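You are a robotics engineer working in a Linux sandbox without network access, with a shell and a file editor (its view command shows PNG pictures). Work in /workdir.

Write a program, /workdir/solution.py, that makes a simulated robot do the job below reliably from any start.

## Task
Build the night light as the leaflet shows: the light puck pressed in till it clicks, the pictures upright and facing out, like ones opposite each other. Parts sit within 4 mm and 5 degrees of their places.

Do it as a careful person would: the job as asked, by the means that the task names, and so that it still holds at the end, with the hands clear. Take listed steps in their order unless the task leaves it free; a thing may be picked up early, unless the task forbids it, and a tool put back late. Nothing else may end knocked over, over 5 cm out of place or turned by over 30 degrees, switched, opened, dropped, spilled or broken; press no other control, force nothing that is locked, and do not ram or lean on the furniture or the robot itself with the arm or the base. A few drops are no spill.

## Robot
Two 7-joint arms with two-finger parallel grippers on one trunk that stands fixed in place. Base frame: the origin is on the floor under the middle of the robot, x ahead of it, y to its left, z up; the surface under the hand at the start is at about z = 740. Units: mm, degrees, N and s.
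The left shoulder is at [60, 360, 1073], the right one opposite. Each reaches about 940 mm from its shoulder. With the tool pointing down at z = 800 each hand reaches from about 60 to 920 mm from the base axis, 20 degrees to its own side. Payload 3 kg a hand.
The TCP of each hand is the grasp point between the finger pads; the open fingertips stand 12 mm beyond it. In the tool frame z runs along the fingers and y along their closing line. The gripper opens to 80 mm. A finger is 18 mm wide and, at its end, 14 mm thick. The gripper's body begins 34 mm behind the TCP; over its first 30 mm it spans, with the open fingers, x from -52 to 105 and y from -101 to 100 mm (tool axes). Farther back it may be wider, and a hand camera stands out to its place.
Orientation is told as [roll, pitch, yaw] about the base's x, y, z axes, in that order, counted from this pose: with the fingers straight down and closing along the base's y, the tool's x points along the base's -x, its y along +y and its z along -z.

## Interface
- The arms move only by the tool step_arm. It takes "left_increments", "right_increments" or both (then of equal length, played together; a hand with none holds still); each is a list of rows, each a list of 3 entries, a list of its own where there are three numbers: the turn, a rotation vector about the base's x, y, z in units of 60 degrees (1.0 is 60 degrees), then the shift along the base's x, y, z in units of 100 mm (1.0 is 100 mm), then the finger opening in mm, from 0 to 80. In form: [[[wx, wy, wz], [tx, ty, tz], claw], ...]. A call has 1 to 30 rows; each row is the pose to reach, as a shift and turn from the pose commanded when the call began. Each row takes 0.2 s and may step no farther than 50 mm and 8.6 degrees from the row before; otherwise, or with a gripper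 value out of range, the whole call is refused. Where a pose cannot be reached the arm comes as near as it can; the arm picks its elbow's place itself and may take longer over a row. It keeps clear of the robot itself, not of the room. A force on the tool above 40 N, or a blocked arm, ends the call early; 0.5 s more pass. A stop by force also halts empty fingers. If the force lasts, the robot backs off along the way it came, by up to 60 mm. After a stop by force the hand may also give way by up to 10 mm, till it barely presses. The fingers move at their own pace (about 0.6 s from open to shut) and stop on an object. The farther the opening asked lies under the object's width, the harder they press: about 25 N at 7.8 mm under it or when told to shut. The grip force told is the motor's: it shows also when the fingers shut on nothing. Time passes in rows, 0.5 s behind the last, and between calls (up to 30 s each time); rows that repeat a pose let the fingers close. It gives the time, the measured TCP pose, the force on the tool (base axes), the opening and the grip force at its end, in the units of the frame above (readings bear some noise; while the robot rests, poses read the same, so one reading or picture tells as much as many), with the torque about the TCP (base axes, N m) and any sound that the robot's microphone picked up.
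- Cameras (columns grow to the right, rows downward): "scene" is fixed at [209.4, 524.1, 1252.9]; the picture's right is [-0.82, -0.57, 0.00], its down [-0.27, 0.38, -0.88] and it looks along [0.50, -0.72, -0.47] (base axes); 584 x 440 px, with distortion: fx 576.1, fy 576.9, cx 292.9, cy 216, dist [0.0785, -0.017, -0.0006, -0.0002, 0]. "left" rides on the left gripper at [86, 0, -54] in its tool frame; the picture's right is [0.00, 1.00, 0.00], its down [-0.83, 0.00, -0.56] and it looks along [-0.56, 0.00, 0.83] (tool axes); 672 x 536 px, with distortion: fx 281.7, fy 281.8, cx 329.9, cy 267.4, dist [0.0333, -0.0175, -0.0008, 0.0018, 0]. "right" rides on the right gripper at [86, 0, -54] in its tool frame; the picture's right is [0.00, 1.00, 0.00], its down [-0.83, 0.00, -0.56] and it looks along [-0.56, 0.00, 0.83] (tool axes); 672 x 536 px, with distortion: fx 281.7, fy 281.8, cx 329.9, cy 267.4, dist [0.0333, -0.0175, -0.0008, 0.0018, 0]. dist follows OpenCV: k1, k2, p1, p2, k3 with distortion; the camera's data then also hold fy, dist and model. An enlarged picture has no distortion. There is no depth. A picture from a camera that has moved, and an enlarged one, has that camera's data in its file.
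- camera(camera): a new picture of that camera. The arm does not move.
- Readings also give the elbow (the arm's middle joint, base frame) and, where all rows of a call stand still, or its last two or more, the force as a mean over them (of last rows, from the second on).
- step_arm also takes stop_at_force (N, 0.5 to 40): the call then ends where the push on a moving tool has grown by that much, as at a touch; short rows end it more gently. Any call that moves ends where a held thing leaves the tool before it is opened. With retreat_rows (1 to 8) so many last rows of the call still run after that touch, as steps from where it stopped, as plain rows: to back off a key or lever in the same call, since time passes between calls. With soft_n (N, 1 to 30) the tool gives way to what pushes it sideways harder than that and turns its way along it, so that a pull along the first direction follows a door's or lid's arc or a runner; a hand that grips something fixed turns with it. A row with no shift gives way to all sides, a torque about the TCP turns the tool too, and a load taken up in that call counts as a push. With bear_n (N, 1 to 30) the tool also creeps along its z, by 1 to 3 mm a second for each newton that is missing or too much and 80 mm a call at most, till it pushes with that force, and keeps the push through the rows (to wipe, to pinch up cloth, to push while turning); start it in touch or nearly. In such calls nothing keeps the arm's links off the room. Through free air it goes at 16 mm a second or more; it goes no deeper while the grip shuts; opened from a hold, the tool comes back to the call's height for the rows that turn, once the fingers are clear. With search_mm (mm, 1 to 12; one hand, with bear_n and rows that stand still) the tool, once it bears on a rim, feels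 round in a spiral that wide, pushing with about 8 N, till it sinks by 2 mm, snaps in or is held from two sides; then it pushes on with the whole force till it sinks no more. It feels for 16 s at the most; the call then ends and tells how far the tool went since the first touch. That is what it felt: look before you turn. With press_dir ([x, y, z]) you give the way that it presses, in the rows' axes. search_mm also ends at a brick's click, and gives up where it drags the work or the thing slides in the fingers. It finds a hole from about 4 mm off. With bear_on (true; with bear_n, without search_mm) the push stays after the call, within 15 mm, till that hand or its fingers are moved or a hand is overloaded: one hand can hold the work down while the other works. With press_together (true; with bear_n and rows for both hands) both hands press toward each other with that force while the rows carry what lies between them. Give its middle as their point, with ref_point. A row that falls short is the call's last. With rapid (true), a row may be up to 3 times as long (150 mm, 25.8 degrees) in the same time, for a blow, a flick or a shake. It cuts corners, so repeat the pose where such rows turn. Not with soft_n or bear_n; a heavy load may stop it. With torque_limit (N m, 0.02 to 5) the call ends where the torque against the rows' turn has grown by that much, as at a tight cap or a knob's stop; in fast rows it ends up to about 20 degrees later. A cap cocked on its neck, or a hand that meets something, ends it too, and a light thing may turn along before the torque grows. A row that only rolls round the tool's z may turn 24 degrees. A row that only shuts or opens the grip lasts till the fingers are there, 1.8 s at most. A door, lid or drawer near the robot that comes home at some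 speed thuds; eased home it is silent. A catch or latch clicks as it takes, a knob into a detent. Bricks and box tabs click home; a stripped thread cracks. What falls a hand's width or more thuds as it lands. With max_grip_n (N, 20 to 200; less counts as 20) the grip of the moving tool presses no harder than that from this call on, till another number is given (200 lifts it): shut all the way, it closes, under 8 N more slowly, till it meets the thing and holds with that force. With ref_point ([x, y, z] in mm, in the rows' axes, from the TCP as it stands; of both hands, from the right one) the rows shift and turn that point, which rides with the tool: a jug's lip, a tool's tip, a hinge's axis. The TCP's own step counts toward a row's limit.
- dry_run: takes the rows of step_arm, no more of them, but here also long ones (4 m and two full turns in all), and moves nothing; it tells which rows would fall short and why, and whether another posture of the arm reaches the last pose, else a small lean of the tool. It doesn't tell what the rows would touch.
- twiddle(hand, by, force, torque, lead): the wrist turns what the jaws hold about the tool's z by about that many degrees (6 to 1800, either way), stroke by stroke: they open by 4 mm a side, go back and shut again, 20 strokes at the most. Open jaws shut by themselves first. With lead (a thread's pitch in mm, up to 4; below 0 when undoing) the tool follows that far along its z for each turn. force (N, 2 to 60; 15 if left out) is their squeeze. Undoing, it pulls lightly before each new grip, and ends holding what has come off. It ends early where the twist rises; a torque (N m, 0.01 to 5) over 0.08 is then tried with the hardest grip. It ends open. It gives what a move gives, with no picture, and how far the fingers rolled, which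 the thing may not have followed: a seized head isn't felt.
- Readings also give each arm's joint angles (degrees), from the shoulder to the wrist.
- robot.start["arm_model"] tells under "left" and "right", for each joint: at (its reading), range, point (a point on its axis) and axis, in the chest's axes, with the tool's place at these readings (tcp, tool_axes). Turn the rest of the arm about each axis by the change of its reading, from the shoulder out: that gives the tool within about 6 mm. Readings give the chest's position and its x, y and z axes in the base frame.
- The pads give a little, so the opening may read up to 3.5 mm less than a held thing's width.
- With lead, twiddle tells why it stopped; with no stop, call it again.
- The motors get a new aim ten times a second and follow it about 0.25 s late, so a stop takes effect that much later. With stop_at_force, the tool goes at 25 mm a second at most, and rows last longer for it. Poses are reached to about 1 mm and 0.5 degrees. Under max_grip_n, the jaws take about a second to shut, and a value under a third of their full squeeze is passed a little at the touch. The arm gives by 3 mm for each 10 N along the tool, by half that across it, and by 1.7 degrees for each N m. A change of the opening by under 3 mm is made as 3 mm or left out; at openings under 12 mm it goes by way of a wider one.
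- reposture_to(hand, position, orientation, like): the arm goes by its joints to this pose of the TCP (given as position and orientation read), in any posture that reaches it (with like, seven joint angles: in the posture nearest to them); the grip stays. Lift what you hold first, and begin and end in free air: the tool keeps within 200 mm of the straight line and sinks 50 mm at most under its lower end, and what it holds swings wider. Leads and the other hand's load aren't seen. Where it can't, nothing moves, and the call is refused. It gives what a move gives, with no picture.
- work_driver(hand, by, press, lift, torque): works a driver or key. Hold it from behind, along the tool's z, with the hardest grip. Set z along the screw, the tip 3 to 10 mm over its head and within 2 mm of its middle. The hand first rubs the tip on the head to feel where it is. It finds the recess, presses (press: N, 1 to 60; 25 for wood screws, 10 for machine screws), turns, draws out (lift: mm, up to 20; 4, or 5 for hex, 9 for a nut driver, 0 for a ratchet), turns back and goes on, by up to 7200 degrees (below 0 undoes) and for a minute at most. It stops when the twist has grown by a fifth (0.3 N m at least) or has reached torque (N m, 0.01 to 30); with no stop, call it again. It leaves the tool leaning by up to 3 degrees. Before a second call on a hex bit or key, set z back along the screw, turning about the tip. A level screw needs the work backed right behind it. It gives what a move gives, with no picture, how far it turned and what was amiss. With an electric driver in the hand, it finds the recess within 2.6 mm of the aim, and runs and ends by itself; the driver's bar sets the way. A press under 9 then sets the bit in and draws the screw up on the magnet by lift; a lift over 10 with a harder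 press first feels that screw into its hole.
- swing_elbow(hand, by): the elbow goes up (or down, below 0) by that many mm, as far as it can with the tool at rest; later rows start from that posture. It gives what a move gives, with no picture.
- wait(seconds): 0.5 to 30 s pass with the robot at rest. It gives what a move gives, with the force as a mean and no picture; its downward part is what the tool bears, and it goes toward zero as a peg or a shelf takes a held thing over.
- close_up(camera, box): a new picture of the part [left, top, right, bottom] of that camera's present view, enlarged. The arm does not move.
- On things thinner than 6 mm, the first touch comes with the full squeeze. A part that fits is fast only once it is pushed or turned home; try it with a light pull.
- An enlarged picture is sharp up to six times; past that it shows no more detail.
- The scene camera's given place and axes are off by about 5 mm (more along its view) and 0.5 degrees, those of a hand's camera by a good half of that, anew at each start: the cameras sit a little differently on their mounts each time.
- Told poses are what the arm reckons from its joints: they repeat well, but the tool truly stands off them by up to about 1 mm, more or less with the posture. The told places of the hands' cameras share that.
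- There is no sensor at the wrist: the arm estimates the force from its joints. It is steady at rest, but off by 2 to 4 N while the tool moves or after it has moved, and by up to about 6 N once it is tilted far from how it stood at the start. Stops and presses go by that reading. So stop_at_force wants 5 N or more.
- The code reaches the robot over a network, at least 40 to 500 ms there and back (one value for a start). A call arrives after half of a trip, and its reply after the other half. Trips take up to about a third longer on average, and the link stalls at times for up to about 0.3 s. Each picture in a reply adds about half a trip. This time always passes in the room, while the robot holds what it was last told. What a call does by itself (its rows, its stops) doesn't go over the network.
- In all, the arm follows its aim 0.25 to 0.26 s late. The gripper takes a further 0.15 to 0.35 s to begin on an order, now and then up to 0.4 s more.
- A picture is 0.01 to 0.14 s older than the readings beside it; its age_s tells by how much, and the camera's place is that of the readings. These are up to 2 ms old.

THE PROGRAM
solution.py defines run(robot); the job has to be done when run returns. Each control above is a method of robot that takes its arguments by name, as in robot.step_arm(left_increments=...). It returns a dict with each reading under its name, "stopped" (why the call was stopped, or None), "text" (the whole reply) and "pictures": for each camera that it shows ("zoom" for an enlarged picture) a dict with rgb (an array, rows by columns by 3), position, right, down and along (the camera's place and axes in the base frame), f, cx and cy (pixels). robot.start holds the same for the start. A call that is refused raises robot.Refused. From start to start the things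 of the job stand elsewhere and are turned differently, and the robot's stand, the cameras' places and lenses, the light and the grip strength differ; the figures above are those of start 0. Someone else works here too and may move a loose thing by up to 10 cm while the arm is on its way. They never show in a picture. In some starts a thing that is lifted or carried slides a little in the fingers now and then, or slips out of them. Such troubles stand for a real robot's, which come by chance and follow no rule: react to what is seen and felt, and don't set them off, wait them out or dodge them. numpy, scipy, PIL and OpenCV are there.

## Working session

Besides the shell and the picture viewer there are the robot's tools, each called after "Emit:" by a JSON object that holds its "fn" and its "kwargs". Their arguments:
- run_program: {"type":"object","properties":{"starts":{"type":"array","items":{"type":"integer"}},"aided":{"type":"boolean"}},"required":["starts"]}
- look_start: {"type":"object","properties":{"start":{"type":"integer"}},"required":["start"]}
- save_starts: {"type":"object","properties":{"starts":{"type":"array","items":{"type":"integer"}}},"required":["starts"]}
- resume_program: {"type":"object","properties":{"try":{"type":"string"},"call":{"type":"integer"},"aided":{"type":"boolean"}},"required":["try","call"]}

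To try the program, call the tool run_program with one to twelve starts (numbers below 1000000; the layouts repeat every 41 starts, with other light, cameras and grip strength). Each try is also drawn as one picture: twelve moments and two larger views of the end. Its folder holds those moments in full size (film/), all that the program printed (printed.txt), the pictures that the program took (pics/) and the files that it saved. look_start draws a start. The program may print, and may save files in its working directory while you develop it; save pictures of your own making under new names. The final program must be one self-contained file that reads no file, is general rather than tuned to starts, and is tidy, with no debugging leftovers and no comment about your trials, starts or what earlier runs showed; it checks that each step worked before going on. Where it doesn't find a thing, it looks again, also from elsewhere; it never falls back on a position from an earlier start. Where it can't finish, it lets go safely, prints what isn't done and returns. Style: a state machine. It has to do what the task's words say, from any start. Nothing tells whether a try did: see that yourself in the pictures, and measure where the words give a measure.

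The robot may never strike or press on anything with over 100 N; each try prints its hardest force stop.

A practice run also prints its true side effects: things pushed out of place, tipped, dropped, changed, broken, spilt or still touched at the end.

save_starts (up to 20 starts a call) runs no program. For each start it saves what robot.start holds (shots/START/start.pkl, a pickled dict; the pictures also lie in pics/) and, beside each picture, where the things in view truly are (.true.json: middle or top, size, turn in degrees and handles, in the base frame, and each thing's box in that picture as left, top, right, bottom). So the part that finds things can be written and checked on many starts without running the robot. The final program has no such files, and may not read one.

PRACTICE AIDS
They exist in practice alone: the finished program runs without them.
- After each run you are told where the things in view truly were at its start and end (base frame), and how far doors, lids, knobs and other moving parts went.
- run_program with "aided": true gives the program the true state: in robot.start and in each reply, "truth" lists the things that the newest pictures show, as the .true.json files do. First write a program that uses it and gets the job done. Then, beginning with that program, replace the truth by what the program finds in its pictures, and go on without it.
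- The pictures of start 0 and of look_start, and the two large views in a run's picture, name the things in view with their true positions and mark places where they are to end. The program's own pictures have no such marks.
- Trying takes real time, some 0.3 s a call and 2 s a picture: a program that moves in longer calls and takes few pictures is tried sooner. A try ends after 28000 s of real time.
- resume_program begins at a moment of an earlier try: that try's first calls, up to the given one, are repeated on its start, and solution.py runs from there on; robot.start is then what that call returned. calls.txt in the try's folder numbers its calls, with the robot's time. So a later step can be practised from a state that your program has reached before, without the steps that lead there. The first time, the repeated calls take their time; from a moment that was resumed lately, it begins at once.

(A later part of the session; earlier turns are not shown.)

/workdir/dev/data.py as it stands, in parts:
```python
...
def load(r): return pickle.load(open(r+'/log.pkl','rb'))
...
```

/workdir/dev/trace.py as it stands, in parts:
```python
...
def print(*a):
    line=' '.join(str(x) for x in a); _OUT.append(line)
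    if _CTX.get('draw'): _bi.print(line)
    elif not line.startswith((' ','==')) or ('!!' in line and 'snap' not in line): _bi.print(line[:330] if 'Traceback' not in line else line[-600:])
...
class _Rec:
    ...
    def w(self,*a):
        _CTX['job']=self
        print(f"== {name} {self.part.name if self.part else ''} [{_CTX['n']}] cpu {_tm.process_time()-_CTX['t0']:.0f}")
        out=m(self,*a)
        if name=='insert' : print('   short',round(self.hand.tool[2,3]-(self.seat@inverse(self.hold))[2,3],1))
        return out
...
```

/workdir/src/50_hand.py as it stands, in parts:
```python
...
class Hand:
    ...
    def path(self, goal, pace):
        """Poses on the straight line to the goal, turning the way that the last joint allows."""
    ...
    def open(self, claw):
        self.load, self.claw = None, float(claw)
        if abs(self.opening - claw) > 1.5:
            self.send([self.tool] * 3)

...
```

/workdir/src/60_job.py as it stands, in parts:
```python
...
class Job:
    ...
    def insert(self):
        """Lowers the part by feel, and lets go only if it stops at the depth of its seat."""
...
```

Emit:
{"fn": "run_program", "kwargs": {"starts": [209,210,211,212,213,214,215,216,217,218,219,220], "aided": true}}

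```text
start 209: the program ran to its end; ended at 516 s after 391 calls; force stops 1, the hardest at 40 N; side effects: none; picture: runs/021_start209/film.png
truly, at the start (base frame, mm): lamp base middle [755.0, -13.0, 750.0], turned -25.0 degrees; yellow diffuser middle [669.0, 172.0, 772.0], turned -6.0 degrees; lamp post middle [787.0, 297.0, 794.0], turned -93.0 degrees; lamp post middle [785.0, 254.0, 794.0], turned -93.0 degrees; lamp post middle [783.0, 210.0, 794.0], turned -93.0 degrees; lamp post middle [781.0, 166.0, 794.0], turned -93.0 degrees; whale panel middle [804.0, -208.0, 785.0], turned -108.0 degrees; jellyfish panel middle [760.0, -193.0, 785.0], turned -108.0 degrees; jellyfish panel middle [673.0, -164.0, 785.0], turned -108.0 degrees; whale panel middle [716.0, -179.0, 785.0], turned -108.0 degrees; lamp roof middle [701.0, -298.0, 768.0], turned -108.0 degrees; light puck middle [691.0, 276.0, 761.0], turned -93.0 degrees; green lamp tray middle [717.0, -249.0, 751.0], turned -108.0 degrees; beige lamp tray middle [729.0, 234.0, 749.0], turned -93.0 degrees
truly, at the end (base frame, mm): lamp base middle [694.0, 14.0, 750.0], turned -49.0 degrees; yellow diffuser middle [694.0, 14.0, 800.0], turned -10.0 degrees; lamp post middle [632.0, 18.0, 796.0], turned -139.0 degrees; lamp post middle [690.0, -48.0, 796.0], turned -50.0 degrees; lamp post middle [698.0, 76.0, 796.0], turned -49.0 degrees; lamp post middle [756.0, 10.0, 796.0], turned -50.0 degrees; whale panel middle [665.0, 47.0, 801.0], turned -139.0 degrees; jellyfish panel middle [660.0, -15.0, 801.0], turned -48.0 degrees; jellyfish panel middle [726.0, 44.0, 801.0], turned 132.0 degrees; whale panel middle [723.0, -18.0, 801.0], turned 42.0 degrees; lamp roof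 middle [694.0, 14.0, 863.0], turned -139.0 degrees; light puck middle [694.0, 14.0, 771.0], turned -98.0 degrees
LOCATE: the puck is not where it was
The night light is built.

start 210: the program ran to its end; ended at 483 s after 374 calls; force stops 0; side effects: none; picture: runs/021_start210/film.png
truly, at the start (base frame, mm): lamp base middle [687.0, 0.0, 750.0], turned -95.0 degrees; yellow diffuser middle [640.0, 191.0, 772.0], turned 95.0 degrees; lamp post middle [727.0, 290.0, 794.0], turned -99.0 degrees; lamp post middle [720.0, 247.0, 794.0], turned -99.0 degrees; lamp post middle [713.0, 203.0, 794.0], turned -99.0 degrees; lamp post middle [707.0, 160.0, 794.0], turned -99.0 degrees; whale panel middle [770.0, -187.0, 785.0], turned -93.0 degrees; jellyfish panel middle [724.0, -184.0, 785.0], turned -93.0 degrees; jellyfish panel middle [632.0, -179.0, 785.0], turned -93.0 degrees; whale panel middle [678.0, -182.0, 785.0], turned -93.0 degrees; lamp roof middle [695.0, -301.0, 768.0], turned -93.0 degrees; light puck middle [629.0, 279.0, 761.0], turned -99.0 degrees; beige lamp tray middle [662.0, 233.0, 749.0], turned -99.0 degrees; green lamp tray middle [697.0, -249.0, 751.0], turned -93.0 degrees
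truly, at the end (base frame, mm): lamp base middle [685.0, 1.0, 750.0], turned -71.0 degrees; yellow diffuser middle [685.0, 1.0, 800.0], turned 99.0 degrees; lamp post middle [629.0, 29.0, 796.0], turned -71.0 degrees; lamp post middle [657.0, -54.0, 796.0], turned 19.0 degrees; lamp post middle [713.0, 57.0, 796.0], turned 18.0 degrees; lamp post middle [741.0, -26.0, 796.0], turned 18.0 degrees; whale panel middle [671.0, 44.0, 801.0], turned -161.0 degrees; jellyfish panel middle [643.0, -12.0, 801.0], turned -71.0 degrees; jellyfish panel middle [727.0, 16.0, 801.0], turned 109.0 degrees; whale panel middle [699.0, -40.0, 801.0], turned 19.0 degrees; lamp roof middle [685.0, 2.0, 862.0], turned -161.0 degrees; light puck middle [685.0, 1.0, 771.0], turned -111.0 degrees; beige lamp tray middle [662.0, 233.0, 749.0], turned -99.0 degrees
The night light is built.

start 211: the program ran to its end; ended at 490 s after 376 calls; force stops 0; side effects: none; picture: runs/021_start211/film.png
truly, at the start (base frame, mm): lamp base middle [669.0, 76.0, 750.0], turned -78.0 degrees; yellow diffuser middle [591.0, 240.0, 772.0], turned -90.0 degrees; lamp post middle [686.0, 346.0, 794.0], turned -90.0 degrees; lamp post middle [686.0, 302.0, 794.0], turned -90.0 degrees; lamp post middle [686.0, 258.0, 794.0], turned -90.0 degrees; lamp post middle [686.0, 214.0, 794.0], turned -90.0 degrees; whale panel middle [707.0, -92.0, 785.0], turned -85.0 degrees; jellyfish panel middle [661.0, -96.0, 785.0], turned -85.0 degrees; jellyfish panel middle [570.0, -104.0, 785.0], turned -85.0 degrees; whale panel middle [615.0, -100.0, 785.0], turned -85.0 degrees; lamp roof middle [648.0, -215.0, 768.0], turned -85.0 degrees; light puck middle [574.0, 312.0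, 761.0], turned -43.0 degrees; beige lamp tray middle [631.0, 280.0, 749.0], turned -90.0 degrees; green lamp tray middle [644.0, -164.0, 751.0], turned -85.0 degrees
truly, at the end (base frame, mm): lamp base middle [655.0, 72.0, 750.0], turned -65.0 degrees; yellow diffuser middle [655.0, 72.0, 800.0], turned -94.0 degrees; lamp post middle [597.0, 94.0, 796.0], turned -65.0 degrees; lamp post middle [634.0, 14.0, 796.0], turned 25.0 degrees; lamp post middle [677.0, 131.0, 796.0], turned 26.0 degrees; lamp post middle [714.0, 51.0, 796.0], turned 25.0 degrees; whale panel middle [637.0, 112.0, 801.0], turned -155.0 degrees; jellyfish panel middle [616.0, 54.0, 801.0], turned -65.0 degrees; jellyfish panel middle [696.0, 90.0, 801.0], turned 115.0 degrees; whale panel middle [675.0, 33.0, 801.0], turned 25.0 degrees; lamp roof middle [656.0, 73.0, 862.0], turned -155.0 degrees; light puck middle [655.0, 72.0, 771.0], turned -48.0 degrees; beige lamp tray middle [631.0, 280.0, 749.0], turned -90.0 degrees
The night light is built.

start 212: the program ran to its end; ended at 484 s after 387 calls; force stops 0; side effects: none; picture: runs/021_start212/film.png
truly, at the start (base frame, mm): lamp base middle [736.0, -30.0, 750.0], turned 47.0 degrees; yellow diffuser middle [698.0, 208.0, 772.0], turned 92.0 degrees; lamp post middle [736.0, 246.0, 794.0], turned -90.0 degrees; lamp post middle [736.0, 202.0, 794.0], turned -90.0 degrees; lamp post middle [736.0, 158.0, 794.0], turned -90.0 degrees; lamp post middle [736.0, 114.0, 794.0], turned -90.0 degrees; whale panel middle [771.0, -260.0, 785.0], turned -114.0 degrees; jellyfish panel middle [729.0, -241.0, 785.0], turned -114.0 degrees; jellyfish panel middle [645.0, -204.0, 785.0], turned -114.0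 degrees; whale panel middle [687.0, -223.0, 785.0], turned -114.0 degrees; lamp roof middle [661.0, -340.0, 768.0], turned -114.0 degrees; light puck middle [621.0, 237.0, 761.0], turned 69.0 degrees; green lamp tray middle [682.0, -292.0, 751.0], turned -114.0 degrees; beige lamp tray middle [681.0, 180.0, 749.0], turned -90.0 degrees
truly, at the end (base frame, mm): lamp base middle [676.0, -33.0, 750.0], turned 35.0 degrees; yellow diffuser middle [676.0, -34.0, 800.0], turned -112.0 degrees; lamp post middle [686.0, 28.0, 796.0], turned -144.0 degrees; lamp post middle [614.0, -23.0, 796.0], turned -55.0 degrees; lamp post middle [737.0, -44.0, 796.0], turned -54.0 degrees; lamp post middle [666.0, -95.0, 796.0], turned -55.0 degrees; whale panel middle [712.0, -8.0, 801.0], turned 125.0 degrees; jellyfish panel middle [650.0, 2.0, 801.0], turned -145.0 degrees; jellyfish panel middle [701.0, -70.0, 801.0], turned 35.0 degrees; whale panel middle [640.0, -59.0, 801.0], turned -54.0 degrees; lamp roof middle [676.0, -34.0, 862.0], turned -145.0 degrees; light puck middle [676.0, -33.0, 771.0], turned 59.0 degrees; green lamp tray middle [682.0, -292.0, 751.0], turned -114.0 degrees
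The night light is built.

start 213: the program ran to its end; ended at 610 s after 299 calls; force stops 0; side effects: none; picture: runs/021_start213/film.png
truly, at the start (base frame, mm): lamp base middle [758.0, -59.0, 750.0], turned -15.0 degrees; yellow diffuser middle [734.0, 136.0, 772.0], turned -103.0 degrees; lamp post middle [794.0, 248.0, 794.0], turned -89.0 degrees; lamp post middle [795.0, 204.0, 794.0], turned -89.0 degrees; lamp post middle [796.0, 160.0, 794.0], turned -89.0 degrees; lamp post middle [797.0, 116.0, 794.0], turned -89.0 degrees; whale panel middle [807.0, -213.0, 785.0], turned -88.0 degrees; jellyfish panel middle [761.0, -215.0, 785.0], turned -88.0 degrees; jellyfish panel middle [669.0, -219.0, 785.0], turned -88.0 degrees; whale panel middle [715.0, -217.0, 785.0], turned -88.0 degrees; lamp roof middle [743.0, -334.0, 768.0], turned -88.0 degrees; light puck middle [673.0, 200.0, 761.0], turned 84.0 degrees; green lamp tray middle [741.0, -282.0, 751.0], turned -88.0 degrees
truly, at the end (base frame, mm): lamp base middle [689.0, -20.0, 750.0], turned -17.0 degrees; yellow diffuser middle [690.0, -20.0, 800.0], turned -105.0 degrees; lamp post middle [865.0, 193.0, 755.0], turned -134.0 degrees; lamp post middle [634.0, -49.0, 796.0], turned -16.0 degrees; lamp post middle [744.0, 10.0, 796.0], turned -17.0 degrees; lamp post middle [719.0, -75.0, 796.0], turned -17.0 degrees; whale panel middle [807.0, -213.0, 785.0], turned -88.0 degrees; jellyfish panel middle [761.0, -215.0, 785.0], turned -88.0 degrees; jellyfish panel middle [669.0, -219.0, 785.0], turned -88.0 degrees; whale panel middle [715.0, -217.0, 785.0], turned -88.0 degrees; lamp roof middle [743.0, -334.0, 768.0], turned -88.0 degrees; light puck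 middle [689.0, -20.0, 771.0], turned 82.0 degrees
  !![197] l [793.5 247.5 959. ] [0.1 0.2 1.4] F [-3.6  1.3 -1.7] o 0.0 30.2  stopped in row 3 (left hand): the held thing left the tool; the commanded pose is now the measured one  q [ -5  43  20  73 -14  66  17]
CARRY: the left hand lost its part
SURVEY: not everything was found
SURVEY: not everything was found
SURVEY: not everything was found
SURVEY: not everything was found
SURVEY: not everything was found
SURVEY: not everything was found
SURVEY: not everything was found
SURVEY: not everything was found
Not fitted: post, panel, panel, panel, panel, roof

start 214: the program ran to its end; ended at 524 s after 379 calls; force stops 0; side effects: none; picture: runs/021_start214/film.png
truly, at the start (base frame, mm): lamp base middle [730.0, -82.0, 750.0], turned -144.0 degrees; yellow diffuser middle [707.0, 80.0, 772.0], turned 48.0 degrees; lamp post middle [773.0, 189.0, 794.0], turned -88.0 degrees; lamp post middle [774.0, 145.0, 794.0], turned -88.0 degrees; lamp post middle [775.0, 101.0, 794.0], turned -88.0 degrees; lamp post middle [777.0, 57.0, 794.0], turned -88.0 degrees; whale panel middle [808.0, -265.0, 785.0], turned -76.0 degrees; jellyfish panel middle [763.0, -276.0, 785.0], turned -76.0 degrees; jellyfish panel middle [674.0, -298.0, 785.0], turned -76.0 degrees; whale panel middle [718.0, -287.0, 785.0], turned -76.0 degrees; lamp roof middle [769.0, -396.0, 768.0], turned -76.0 degrees; light puck middle [682.0, 169.0, 761.0], turned -149.0 degrees; green lamp tray middle [756.0, -345.0, 751.0], turned -76.0 degrees; beige lamp tray middle [720.0, 121.0, 749.0], turned -88.0 degrees
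truly, at the end (base frame, mm): lamp base middle [651.0, -84.0, 750.0], turned -132.0 degrees; yellow diffuser middle [651.0, -85.0, 800.0], turned 36.0 degrees; lamp post middle [589.0, -88.0, 796.0], turned -132.0 degrees; lamp post middle [654.0, -146.0, 796.0], turned -43.0 degrees; lamp post middle [647.0, -22.0, 796.0], turned -42.0 degrees; lamp post middle [713.0, -80.0, 796.0], turned -42.0 degrees; whale panel middle [618.0, -55.0, 801.0], turned -131.0 degrees; jellyfish panel middle [622.0, -116.0, 801.0], turned -42.0 degrees; jellyfish panel middle [681.0, -51.0, 801.0], turned 138.0 degrees; whale panel middle [684.0, -113.0, 801.0], turned 49.0 degrees; lamp roof middle [652.0, -84.0, 863.0], turned -132.0 degrees; light puck middle [651.0, -84.0, 771.0], turned -162.0 degrees
The night light is built.

start 215: the program ran to its end; ended at 576 s after 390 calls; force stops 0; side effects: none; picture: runs/021_start215/film.png
truly, at the start (base frame, mm): lamp base middle [841.0, -80.0, 750.0], turned -70.0 degrees; yellow diffuser middle [675.0, 64.0, 772.0], turned 161.0 degrees; lamp post middle [766.0, 198.0, 794.0], turned -94.0 degrees; lamp post middle [763.0, 154.0, 794.0], turned -94.0 degrees; lamp post middle [760.0, 111.0, 794.0], turned -94.0 degrees; lamp post middle [757.0, 67.0, 794.0], turned -94.0 degrees; whale panel middle [803.0, -255.0, 785.0], turned -86.0 degrees; jellyfish panel middle [757.0, -258.0, 785.0], turned -86.0 degrees; jellyfish panel middle [665.0, -264.0, 785.0], turned -86.0 degrees; whale panel middle [711.0, -261.0, 785.0], turned -86.0 degrees; lamp roof middle [742.0, -377.0, 768.0], turned -86.0 degrees; light puck middle [670.0, 179.0, 761.0], turned -94.0 degrees; beige lamp tray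 middle [707.0, 137.0, 749.0], turned -94.0 degrees; green lamp tray middle [739.0, -325.0, 751.0], turned -86.0 degrees
truly, at the end (base frame, mm): lamp base middle [651.0, -65.0, 750.0], turned -71.0 degrees; yellow diffuser middle [650.0, -65.0, 800.0], turned 150.0 degrees; lamp post middle [595.0, -38.0, 796.0], turned -72.0 degrees; lamp post middle [623.0, -121.0, 796.0], turned 19.0 degrees; lamp post middle [678.0, -10.0, 796.0], turned 19.0 degrees; lamp post middle [707.0, -93.0, 796.0], turned 19.0 degrees; whale panel middle [638.0, -24.0, 801.0], turned -161.0 degrees; jellyfish panel middle [609.0, -80.0, 801.0], turned -71.0 degrees; jellyfish panel middle [693.0, -51.0, 801.0], turned 109.0 degrees; whale panel middle [665.0, -107.0, 801.0], turned 18.0 degrees; lamp roof middle [650.0, -66.0, 862.0], turned -161.0 degrees; light puck middle [651.0, -65.0, 771.0], turned -106.0 degrees
The night light is built.

start 216: the program ran to its end; ended at 535 s after 413 calls; force stops 0; side effects: none; picture: runs/021_start216/film.png
truly, at the start (base frame, mm): lamp base middle [730.0, -28.0, 750.0], turned -164.0 degrees; yellow diffuser middle [676.0, 155.0, 772.0], turned -24.0 degrees; lamp post middle [786.0, 246.0, 794.0], turned -90.0 degrees; lamp post middle [786.0, 202.0, 794.0], turned -90.0 degrees; lamp post middle [786.0, 158.0, 794.0], turned -90.0 degrees; lamp post middle [786.0, 114.0, 794.0], turned -90.0 degrees; whale panel middle [803.0, -241.0, 785.0], turned -102.0 degrees; jellyfish panel middle [758.0, -232.0, 785.0], turned -102.0 degrees; jellyfish panel middle [668.0, -212.0, 785.0], turned -102.0 degrees; whale panel middle [713.0, -222.0, 785.0], turned -102.0 degrees; lamp roof middle [710.0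, -342.0, 768.0], turned -102.0 degrees; light puck middle [691.0, 220.0, 761.0], turned -90.0 degrees; green lamp tray middle [722.0, -291.0, 751.0], turned -102.0 degrees; beige lamp tray middle [731.0, 180.0, 749.0], turned -90.0 degrees
truly, at the end (base frame, mm): lamp base middle [679.0, -22.0, 750.0], turned -163.0 degrees; yellow diffuser middle [679.0, -22.0, 800.0], turned -37.0 degrees; lamp post middle [624.0, 7.0, 796.0], turned -73.0 degrees; lamp post middle [650.0, -77.0, 796.0], turned 16.0 degrees; lamp post middle [708.0, 33.0, 796.0], turned 17.0 degrees; lamp post middle [734.0, -52.0, 796.0], turned 17.0 degrees; whale panel middle [667.0, 20.0, 801.0], turned -164.0 degrees; jellyfish panel middle [637.0, -35.0, 801.0], turned -73.0 degrees; jellyfish panel middle [722.0, -9.0, 801.0], turned 107.0 degrees; whale panel middle [692.0, -65.0, 801.0], turned 17.0 degrees; lamp roof middle [679.0, -22.0, 862.0], turned -163.0 degrees; light puck middle [679.0, -22.0, 771.0], turned -91.0 degrees
MAKE_ROOM: the base is not where it was
The night light is built.

start 217: the program ran to its end; ended at 487 s after 388 calls; force stops 0; side effects: none; picture: runs/021_start217/film.png
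truly, at the start (base frame, mm): lamp base middle [680.0, -168.0, 750.0], turned 160.0 degrees; yellow diffuser middle [628.0, 39.0, 772.0], turned -19.0 degrees; lamp post middle [671.0, 146.0, 794.0], turned -83.0 degrees; lamp post middle [676.0, 102.0, 794.0], turned -83.0 degrees; lamp post middle [681.0, 59.0, 794.0], turned -83.0 degrees; lamp post middle [687.0, 15.0, 794.0], turned -83.0 degrees; whale panel middle [703.0, -330.0, 785.0], turned -89.0 degrees; jellyfish panel middle [657.0, -331.0, 785.0], turned -89.0 degrees; jellyfish panel middle [565.0, -332.0, 785.0], turned -89.0 degrees; whale panel middle [611.0, -332.0, 785.0], turned -89.0 degrees; lamp roof middle [635.0, -449.0, 768.0], turned -89.0 degrees; light puck middle [580.0, 109.0, 761.0], turned -83.0 degrees; green lamp tray middle [635.0, -397.0, 751.0], turned -89.0 degrees; beige lamp tray middle [624.0, 74.0, 749.0], turned -83.0 degrees
truly, at the end (base frame, mm): lamp base middle [597.0, -132.0, 750.0], turned 161.0 degrees; yellow diffuser middle [597.0, -132.0, 800.0], turned 143.0 degrees; lamp post middle [570.0, -76.0, 796.0], turned -108.0 degrees; lamp post middle [541.0, -159.0, 796.0], turned -19.0 degrees; lamp post middle [653.0, -105.0, 796.0], turned -19.0 degrees; lamp post middle [624.0, -188.0, 796.0], turned -19.0 degrees; whale panel middle [612.0, -90.0, 801.0], turned 161.0 degrees; jellyfish panel middle [555.0, -117.0, 801.0], turned -109.0 degrees; jellyfish panel middle [639.0, -146.0, 801.0], turned 71.0 degrees; whale panel middle [584.0, -173.0, 801.0], turned -19.0 degrees; lamp roof middle [597.0, -131.0, 862.0], turned -109.0 degrees; light puck middle [597.0, -132.0, 771.0], turned -85.0 degrees; green lamp tray middle [632.0, -398.0, 751.0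], turned -90.0 degrees
The night light is built.

start 218: the program ran to its end; ended at 537 s after 390 calls; force stops 0; side effects: none; picture: runs/021_start218/film.png
truly, at the start (base frame, mm): lamp base middle [724.0, -115.0, 750.0], turned 171.0 degrees; yellow diffuser middle [573.0, 98.0, 772.0], turned 16.0 degrees; lamp post middle [686.0, 196.0, 794.0], turned -90.0 degrees; lamp post middle [686.0, 152.0, 794.0], turned -90.0 degrees; lamp post middle [686.0, 108.0, 794.0], turned -90.0 degrees; lamp post middle [686.0, 64.0, 794.0], turned -90.0 degrees; whale panel middle [707.0, -306.0, 785.0], turned -106.0 degrees; jellyfish panel middle [663.0, -293.0, 785.0], turned -106.0 degrees; jellyfish panel middle [574.0, -267.0, 785.0], turned -106.0 degrees; whale panel middle [619.0, -280.0, 785.0], turned -106.0 degrees; lamp roof middle [608.0, -400.0, 768.0], turned -106.0 degrees; light puck middle [641.0, 120.0, 761.0], turned -174.0 degrees; green lamp tray middle [622.0, -350.0, 751.0], turned -106.0 degrees
truly, at the end (base frame, mm): lamp base middle [646.0, -70.0, 750.0], turned -165.0 degrees; yellow diffuser middle [645.0, -70.0, 800.0], turned 16.0 degrees; lamp post middle [591.0, -39.0, 796.0], turned -75.0 degrees; lamp post middle [615.0, -124.0, 796.0], turned 15.0 degrees; lamp post middle [676.0, -15.0, 796.0], turned 15.0 degrees; lamp post middle [700.0, -100.0, 796.0], turned 15.0 degrees; whale panel middle [633.0, -28.0, 801.0], turned -165.0 degrees; jellyfish panel middle [603.0, -82.0, 801.0], turned -74.0 degrees; jellyfish panel middle [688.0, -58.0, 801.0], turned 106.0 degrees; whale panel middle [657.0, -112.0, 801.0], turned 15.0 degrees; lamp roof middle [645.0, -69.0, 863.0], turned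 -165.0 degrees; light puck middle [646.0, -70.0, 771.0], turned -9.0 degrees; green lamp tray middle [622.0, -350.0, 751.0], turned -106.0 degrees
The night light is built.

start 219: the program ran to its end; ended at 625 s after 368 calls; force stops 0; side effects: none; picture: runs/021_start219/film.png
truly, at the start (base frame, mm): lamp base middle [646.0, -35.0, 750.0], turned 127.0 degrees; yellow diffuser middle [589.0, 177.0, 772.0], turned 172.0 degrees; lamp post middle [679.0, 246.0, 794.0], turned -96.0 degrees; lamp post middle [675.0, 202.0, 794.0], turned -96.0 degrees; lamp post middle [671.0, 158.0, 794.0], turned -96.0 degrees; lamp post middle [666.0, 115.0, 794.0], turned -96.0 degrees; whale panel middle [711.0, -222.0, 785.0], turned -88.0 degrees; jellyfish panel middle [665.0, -224.0, 785.0], turned -88.0 degrees; jellyfish panel middle [573.0, -227.0, 785.0], turned -88.0 degrees; whale panel middle [619.0, -225.0, 785.0], turned -88.0 degrees; lamp roof middle [647.0, -342.0, 768.0], turned -88.0 degrees; light puck middle [582.0, 230.0, 761.0], turned -96.0 degrees; beige lamp tray middle [618.0, 186.0, 749.0], turned -96.0 degrees; green lamp tray middle [645.0, -290.0, 751.0], turned -88.0 degrees
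truly, at the end (base frame, mm): lamp base middle [648.0, -36.0, 750.0], turned 128.0 degrees; yellow diffuser middle [648.0, -36.0, 800.0], turned 165.0 degrees; lamp post middle [586.0, -28.0, 796.0], turned -142.0 degrees; lamp post middle [640.0, -98.0, 796.0], turned -53.0 degrees; lamp post middle [656.0, 25.0, 796.0], turned -52.0 degrees; lamp post middle [710.0, -44.0, 796.0], turned -53.0 degrees; whale panel middle [621.0, -1.0, 801.0], turned -142.0 degrees; jellyfish panel middle [614.0, -64.0, 801.0], turned -53.0 degrees; jellyfish panel middle [683.0, -10.0, 801.0], turned 128.0 degrees; whale panel middle [675.0, -71.0, 801.0], turned 37.0 degrees; lamp roof middle [648.0, -37.0, 862.0], turned -143.0 degrees; light puck middle [648.0, -36.0, 771.0], turned -88.0 degrees; green lamp tray middle [643.0, -290.0, 751.0], turned -87.0 degrees; beige lamp tray middle [618.0, 186.0, 749.0], turned -96.0 degrees
The night light is built.

start 220: the program ran to its end; ended at 468 s after 376 calls; force stops 0; side effects: none; picture: runs/021_start220/film.png
truly, at the start (base frame, mm): lamp base middle [726.0, -31.0, 750.0], turned 142.0 degrees; yellow diffuser middle [612.0, 159.0, 772.0], turned -143.0 degrees; lamp post middle [686.0, 246.0, 794.0], turned -90.0 degrees; lamp post middle [686.0, 202.0, 794.0], turned -90.0 degrees; lamp post middle [686.0, 158.0, 794.0], turned -90.0 degrees; lamp post middle [686.0, 114.0, 794.0], turned -90.0 degrees; whale panel middle [702.0, -231.0, 785.0], turned -107.0 degrees; jellyfish panel middle [658.0, -217.0, 785.0], turned -107.0 degrees; jellyfish panel middle [570.0, -190.0, 785.0], turned -107.0 degrees; whale panel middle [614.0, -204.0, 785.0], turned -107.0 degrees; lamp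 roof middle [602.0, -323.0, 768.0], turned -107.0 degrees; light puck middle [591.0, 220.0, 761.0], turned -90.0 degrees; green lamp tray middle [617.0, -273.0, 751.0], turned -107.0 degrees; beige lamp tray middle [631.0, 180.0, 749.0], turned -90.0 degrees; night light leaflet middle [961.0, 37.0, 873.0], turned -92.0 degrees
truly, at the end (base frame, mm): lamp base middle [679.0, -23.0, 750.0], turned 125.0 degrees; yellow diffuser middle [679.0, -22.0, 800.0], turned -153.0 degrees; lamp post middle [690.0, 39.0, 796.0], turned -144.0 degrees; lamp post middle [618.0, -13.0, 796.0], turned -55.0 degrees; lamp post middle [740.0, -33.0, 796.0], turned -55.0 degrees; lamp post middle [668.0, -84.0, 796.0], turned -54.0 degrees; whale panel middle [715.0, 3.0, 801.0], turned 125.0 degrees; jellyfish panel middle [653.0, 12.0, 801.0], turned -145.0 degrees; jellyfish panel middle [705.0, -58.0, 801.0], turned 35.0 degrees; whale panel middle [643.0, -49.0, 801.0], turned -55.0 degrees; lamp roof middle [680.0, -23.0, 862.0], turned -144.0 degrees; light puck middle [679.0, -23.0, 771.0], turned -99.0 degrees; green lamp tray middle [617.0, -273.0, 751.0], turned -107.0 degrees; beige lamp tray middle [631.0, 180.0, 749.0], turned -90.0 degrees
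The night light is built.
```

```bash
cd /workdir && grep -v shows runs/021_start209/trace.txt | grep -B14 -A6 'passed its limit' | cut -c1-240; echo; grep -v shows runs/021_start213/trace.txt | grep -B9 -A3 'left the tool' | cut -c1-200; python3 dev/judge.py runs/021_start213 | cut -c1-200
```

```text
    [60] l [691.6  12.7 796.3] [  0.1   1.2 -19. ] F [-0.7  1.7  0.4] o 13.0 26.6    q [24 52  6 81 -6 49 13]
== insert puck [60] cpu 25
    [61] l [691.7  13.6 787. ] [ -0.5   1.2 -19.1] F [-0.7  0.3  3.8] o 13.0 26.2 {'stop_at_force': 8}   q [24 53  7 81 -6 48 13]
    [62] l [692.8  13.1 787. ] [  0.2   1.1 -19. ] F [-0.2  0.8  2.6] o 13.0 26.3 {'stop_at_force': 8} stopped in row 7 (left hand): the force on the tool changed by as much as was asked; the commanded pose now lies on the row's line, as fa
    [63] l [692.4  14.  786.5] [  0.2   1.1 -19. ] F [-1.1  0.1  0.6] o 19.9 0.0    q [24 53  6 81 -7 48 13]
   short 1.5
== press puck [63] cpu 25
    [64] l [692.4  14.2 793.8] [  0.1   1.1 -19. ] F [-0.7  0.7  0. ] o 19.9 0.0    q [24 52  6 81 -7 48 13]
    [65] l [692.4  12.6 789.5] [  0.    0.4 -19. ] F [-0.4  0.9  2. ] o 19.9 0.0    q [24 52  6 82 -7 47 13]
    [66] l [692.1  13.  788.6] [  0.   -0.1 -19. ] F [-0.1  0.8  2.2] o 19.9 0.0    q [24 52  6 82 -7 46 13]
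    [67] l [693.6  12.9 785.3] [ -0.1  -0.3 -19. ] F [-1.9  1.5 10.6] o 19.9 0.1    q [24 53  6 82 -7 46 13]
    [68] l [693.8  12.7 785.2] [ -0.1  -0.3 -19. ] F [-5.   3.1 16.3] o 19.9 0.1    q [24 53  6 82 -7 46 13]
    [69] l [694.1  12.6 785.2] [ -0.1  -0.3 -19. ] F [-5.6  3.4 19.2] o 19.9 0.0    q [24 53  6 82 -7 46 13]
    [70] l [694.1  12.7 785. ] [ -0.1  -0.5 -19. ] F [-6.8  4.3 24.2] o 19.9 0.1    q [24 53  6 82 -7 46 13]
  !![71] l [694.3  12.5 784.4] [  0.   -0.3 -19. ] F [-0.6  0.6  2.8] o 19.9 0.0  stopped in row 2 (left hand): the force on the tool passed its limit at 40 N (the readings are from after the stop); the commanded pose is now the mea snap q 
    [72] l [692.4  13.5 788.6] [ -0.1  -0.4 -19. ] F [-0.5  0.8  0.3] o 19.9 0.1    q [24 52  6 82 -7 46 13]
    [73] l [692.6  13.5 809. ] [ -0.1  -0.4 -19. ] F [ 0.6  0.  -0.1] o 19.9 0.0    q [24 50  6 83 -7 47 13]
    [74] l [692.6  13.5 808.9] [ -0.1  -0.4 -19. ] F [ 0.6 -0.1 -0.1] o 79.9 0.0    q [24 50  6 83 -7 47 13]
    [75] l [693.   13.4 844.3] [ -0.1  -0.2 -19. ] F [0.3 1.6 0.6] o 79.9 0.0    q [24 46  7 84 -6 50 13]
== next_part puck [75] cpu 25
== locate diffuser [75] cpu 25

    [189] l [794.6 246.8 895.2] [ 0.1  0.  -0.3] F [-1.2 -1.  -0.2] o 29.9 0.1    q [ -5  48  20  75 -17  60  17]
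    [190] l [794.6 247.8 880.8] [ 0.1 -0.1  1.9] F [-2.3 -0.3  0.1] o 29.9 0.1    q [ -5  49  19  75 -17  58  19]
    [191] l [793.3 247.9 861.5] [ 0.1 -0.1  1.9] F [-0.9  0.9  0.5] o 29.9 0.0    q [ -5  50  19  76 -18  56  19]
    fit[192] POST at [793.89 248.19 757.79] yaw 1.5 lean [0. 0.] moved [ 0.23  0.48 -0.18] [ 0.   -0.   -0.12] support 0.94
    [193] l [793.7 247.2 820.7] [ 0.1 -0.1  1.4] F [-1.6 -0.1  1.6] o 29.9 0.1 {'stop_at_force': 8}   q [ -4  54  18  75 -18  53  19]
    [194] l [794.  248.  820.9] [-0.3  0.1  1.4] F [-1.7  0.5  1. ] o 29.9 0.1    q [ -4  54  18  75 -18  54  19]
    [195] l [794.  248.  820.9] [-0.3  0.1  1.9] F [-1.6  0.4  0.9] o 16.0 39.2 {'max_grip_n': 40}   q [ -4  54  18  75 -18  54  19]
    [196] l [793.5 247.5 845.6] [0.1 0.1 1.4] F [-2.   0.1 -0.4] o 16.0 39.0    q [ -4  52  18  75 -17  56  19]
== carry post [196] cpu 15
  !![197] l [793.5 247.5 959. ] [0.1 0.2 1.4] F [-3.6  1.3 -1.7] o 0.0 30.2  stopped in row 3 (left hand): the held thing left the tool; the commanded pose is now the measured one  q [ -5  43  20  73 
CARRY: the left hand lost its part
== survey post [197] cpu 15
    [198] l [793.3 247.3 959.3] [0.  0.1 1.4] F [-3.7  0.4 -0.3] o 8.2 0.1    q [ -5  43  19  73 -14  66  17]
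## 021_start213 BAD [('lamp post', [62.0, 211.2], 740.0, -27, 97), ('whale panel', [150.1, 125.3], 744.0, 19, 0), ('whale panel', 'faces in'), ('jellyfish panel', [125.9, 121.4], 744.0, 19, 0), ('jell
      [8] night light leaflet [1023, -12, 873] yaw -93 tilt 0
      [18] lamp base [687, -19, 750] yaw -17 tilt 0
      [197] lamp post [852, 197, 769] yaw -114 tilt 110
      [198] lamp post [865, 193, 755] yaw -134 tilt 97
```

```bash
cd /workdir && for f in runs/*/trace.txt runs/*/printed.txt; do grep -q 'left the tool' $f && echo $f $(awk '/^== /{s=$2" "$3} /left the tool/{print s; exit}' $f) $(grep -m1 'left the tool' $f | cut -c1-75); done 2>/dev/null | cut -c1-170 | sort -u -k1,1 | awk -F/ '!s[$2]++'; ls runs | wc -l; python3 - <<'E'
import sys;sys.path.insert(0,'/workdir/dev')
import pickle,glob,numpy as np
for f in sorted(glob.glob('/workdir/runs/01[69]_*/drops.pkl')):
    for k,d in enumerate(pickle.load(open(f,'rb'))):
        t=d['true']; w=d['where'][:3,3]
        if d['name'] in('post','panel'): print(f[14:26],k,d['name'],'h',int(w[2]-740),t and ('d',int(np.hypot(*(np.array(t['centre'])-w)[:2])),'z',int(t['centre'][2]-740),'tilt',t['tilt']),end=' | ' if k%2 else '\n')
E
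```

```text
runs/014_start58/printed.txt !![177] l [686.3 295.3 948. ] [0.1 0.3 0. ] F [0.9 0.6 0.2] o 0.0 30.9 s
runs/014_start59/printed.txt !![341] r [ 713.2 -321.8 843.2] [ -0.3 0.1 101.6] F [-0.4 -1.3 1.1] o
runs/015_start60/printed.txt !![366] r [ 622.6 -452.8 813.1] [-0.1 0.2 84.3] F [-1. 1.3 -0.4] o 0.
runs/018_start131/printed.txt !![358] r [ 741.7 -334. 811.8] [ 0.1 0.2 93.2] F [-1. 0.1 -1.9] o 0.
runs/018_start134/printed.txt !![34] l [690.9 220.5 895.2] [ 0. 0. -14.9] F [-1. -1.9 -0.5] o 0.0
runs/019_start168/printed.txt !![231] r [ 715.1 -179.1 937.2] [ 0.1 0.4 71.9] F [-0.1 3.3 -0.5] o 0.
runs/020_start134/printed.txt !![36] l [690.8 220.7 895.5] [ -0.1 0.3 -15.1] F [-1. 0.6 -0.8] o 0.0
runs/021_start213/printed.txt !![197] l [793.5 247.5 959. ] [0.1 0.2 1.4] F [-3.6 1.3 -1.7] o 0.0 30.2
118
016_start85/ 2 post h 102 ('d', 20, 'z', 58, 'tilt', 24)
016_start85/ 3 panel h 142 ('d', 102, 'z', 59, 'tilt', 90) | 016_start85/ 4 panel h 85 ('d', 2, 'z', 45, 'tilt', 2)
016_start85/ 5 panel h 86 ('d', 48, 'z', 23, 'tilt', 90) | 016_start85/ 6 panel h 138 ('d', 88, 'z', 17, 'tilt', 90)
016_start87/ 2 post h 139 ('d', 55, 'z', 15, 'tilt', 99)
016_start87/ 3 post h 150 ('d', 1, 'z', 54, 'tilt', 0) | 016_start87/ 4 post h 155 ('d', 0, 'z', 49, 'tilt', 1)
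016_start87/ 5 post h 62 ('d', 42, 'z', 41, 'tilt', 64) | 016_start87/ 6 panel h 109 ('d', 114, 'z', 14, 'tilt', 104)
016_start87/ 7 panel h 125 ('d', 179, 'z', 60, 'tilt', 111) | 016_start87/ 8 panel h 53 ('d', 25, 'z', 23, 'tilt', 90)
016_start87/ 9 panel h 55 ('d', 1, 'z', 45, 'tilt', 2) | 016_start89/ 1 post h 103 ('d', 1, 'z', 54, 'tilt', 0) | 016_start89/ 2 post h 157 ('d', 2, 'z', 53, 'tilt', 1)
016_start89/ 3 post h 74 ('d', 2, 'z', 54, 'tilt', 0) | 016_start89/ 4 panel h 80 ('d', 10, 'z', 56, 'tilt', 20)
016_start89/ 5 panel h 143 ('d', 34, 'z', 1, 'tilt', 90) | 016_start94/ 1 post h 155 ('d', 75, 'z', 17, 'tilt', 77) | 016_start94/ 2 post h 130 ('d', 1, 'z', 67, 'tilt', 1)
019_start164 2 post h 110 ('d', 1, 'z', 54, 'tilt', 0)
019_start164 3 post h 98 ('d', 18, 'z', 58, 'tilt', 20) | 019_start164 4 post h 93 ('d', 1, 'z', 54, 'tilt', 0)
019_start164 5 panel h 141 ('d', 187, 'z', 19, 'tilt', 90) | 019_start164 6 panel h 135 ('d', 4, 'z', 45, 'tilt', 0)
019_start164 7 panel h 80 ('d', 1, 'z', 45, 'tilt', 0) | 019_start164 8 panel h 143 ('d', 22, 'z', 21, 'tilt', 90)
019_start168 2 post h 98 ('d', 75, 'z', 12, 'tilt', 90)
019_start168 3 post h 121 ('d', 2, 'z', 54, 'tilt', 0) | 019_start168 4 post h 118 ('d', 18, 'z', 58, 'tilt', 22)
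019_start168 5 panel h 91 ('d', 4, 'z', 45, 'tilt', 2) | 019_start168 6 panel h 136 ('d', 160, 'z', 1, 'tilt', 90)
019_start168 7 panel h 108 ('d', 193, 'z', 3, 'tilt', 88) | 019_start171 0 post h 139 ('d', 2, 'z', 54, 'tilt', 0)
019_start171 1 panel h 101 ('d', 1, 'z', 45, 'tilt', 2) | 019_start171 2 panel h 141 ('d', 405, 'z', -733, 'tilt', 90)
019_start171 3 panel h 141 ('d', 173, 'z', 1, 'tilt', 90) | 019_start171 4 panel h 135 ('d', 6, 'z', 53, 'tilt', 15)
019_start175 0 post h 156 ('d', 32, 'z', 28, 'tilt', 90)
019_start175 1 panel h 143 ('d', 21, 'z', 13, 'tilt', 80) | 019_start175 2 panel h 85 ('d', 42, 'z', 23, 'tilt', 90)
019_start175 3 panel h 144 ('d', 125, 'z', 26, 'tilt', 88) | 019_start175 4 panel h 88 ('d', 3, 'z', 45, 'tilt', 2)
019_start178 1 post h 156 ('d', 152, 'z', 8, 'tilt', 90) | 019_start178 2 post h 157 ('d', 17, 'z', 8, 'tilt', 90)
019_start178 3 post h 157 ('d', 0, 'z', 49, 'tilt', 1) | 019_start178 4 panel h 106 ('d', 72, 'z', 8, 'tilt', 99)
019_start178 5 panel h 86 ('d', 2, 'z', 54, 'tilt', 15) | 019_start178 6 panel h 142 ('d', 3, 'z', 45, 'tilt', 0)
019_start178 7 panel h 125 ('d', 7, 'z', 54, 'tilt', 16) | 019_start182 1 post h 101 ('d', 62, 'z', 17, 'tilt', 96) | 019_start182 2 post h 155 ('d', 18, 'z', 27, 'tilt', 84)
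019_start182 3 post h 145 ('d', 57, 'z', 12, 'tilt', 90) | 019_start182 4 post h 140 ('d', 68, 'z', 12, 'tilt', 90)
019_start182 5 panel h 112 ('d', 1, 'z', 45, 'tilt', 2) | 019_start182 6 panel h 90 ('d', 1, 'z', 45, 'tilt', 1)
019_start182 7 panel h 99 ('d', 2, 'z', 54, 'tilt', 17) | 019_start182 8 panel h 79 ('d', 1, 'z', 45, 'tilt', 2)
```

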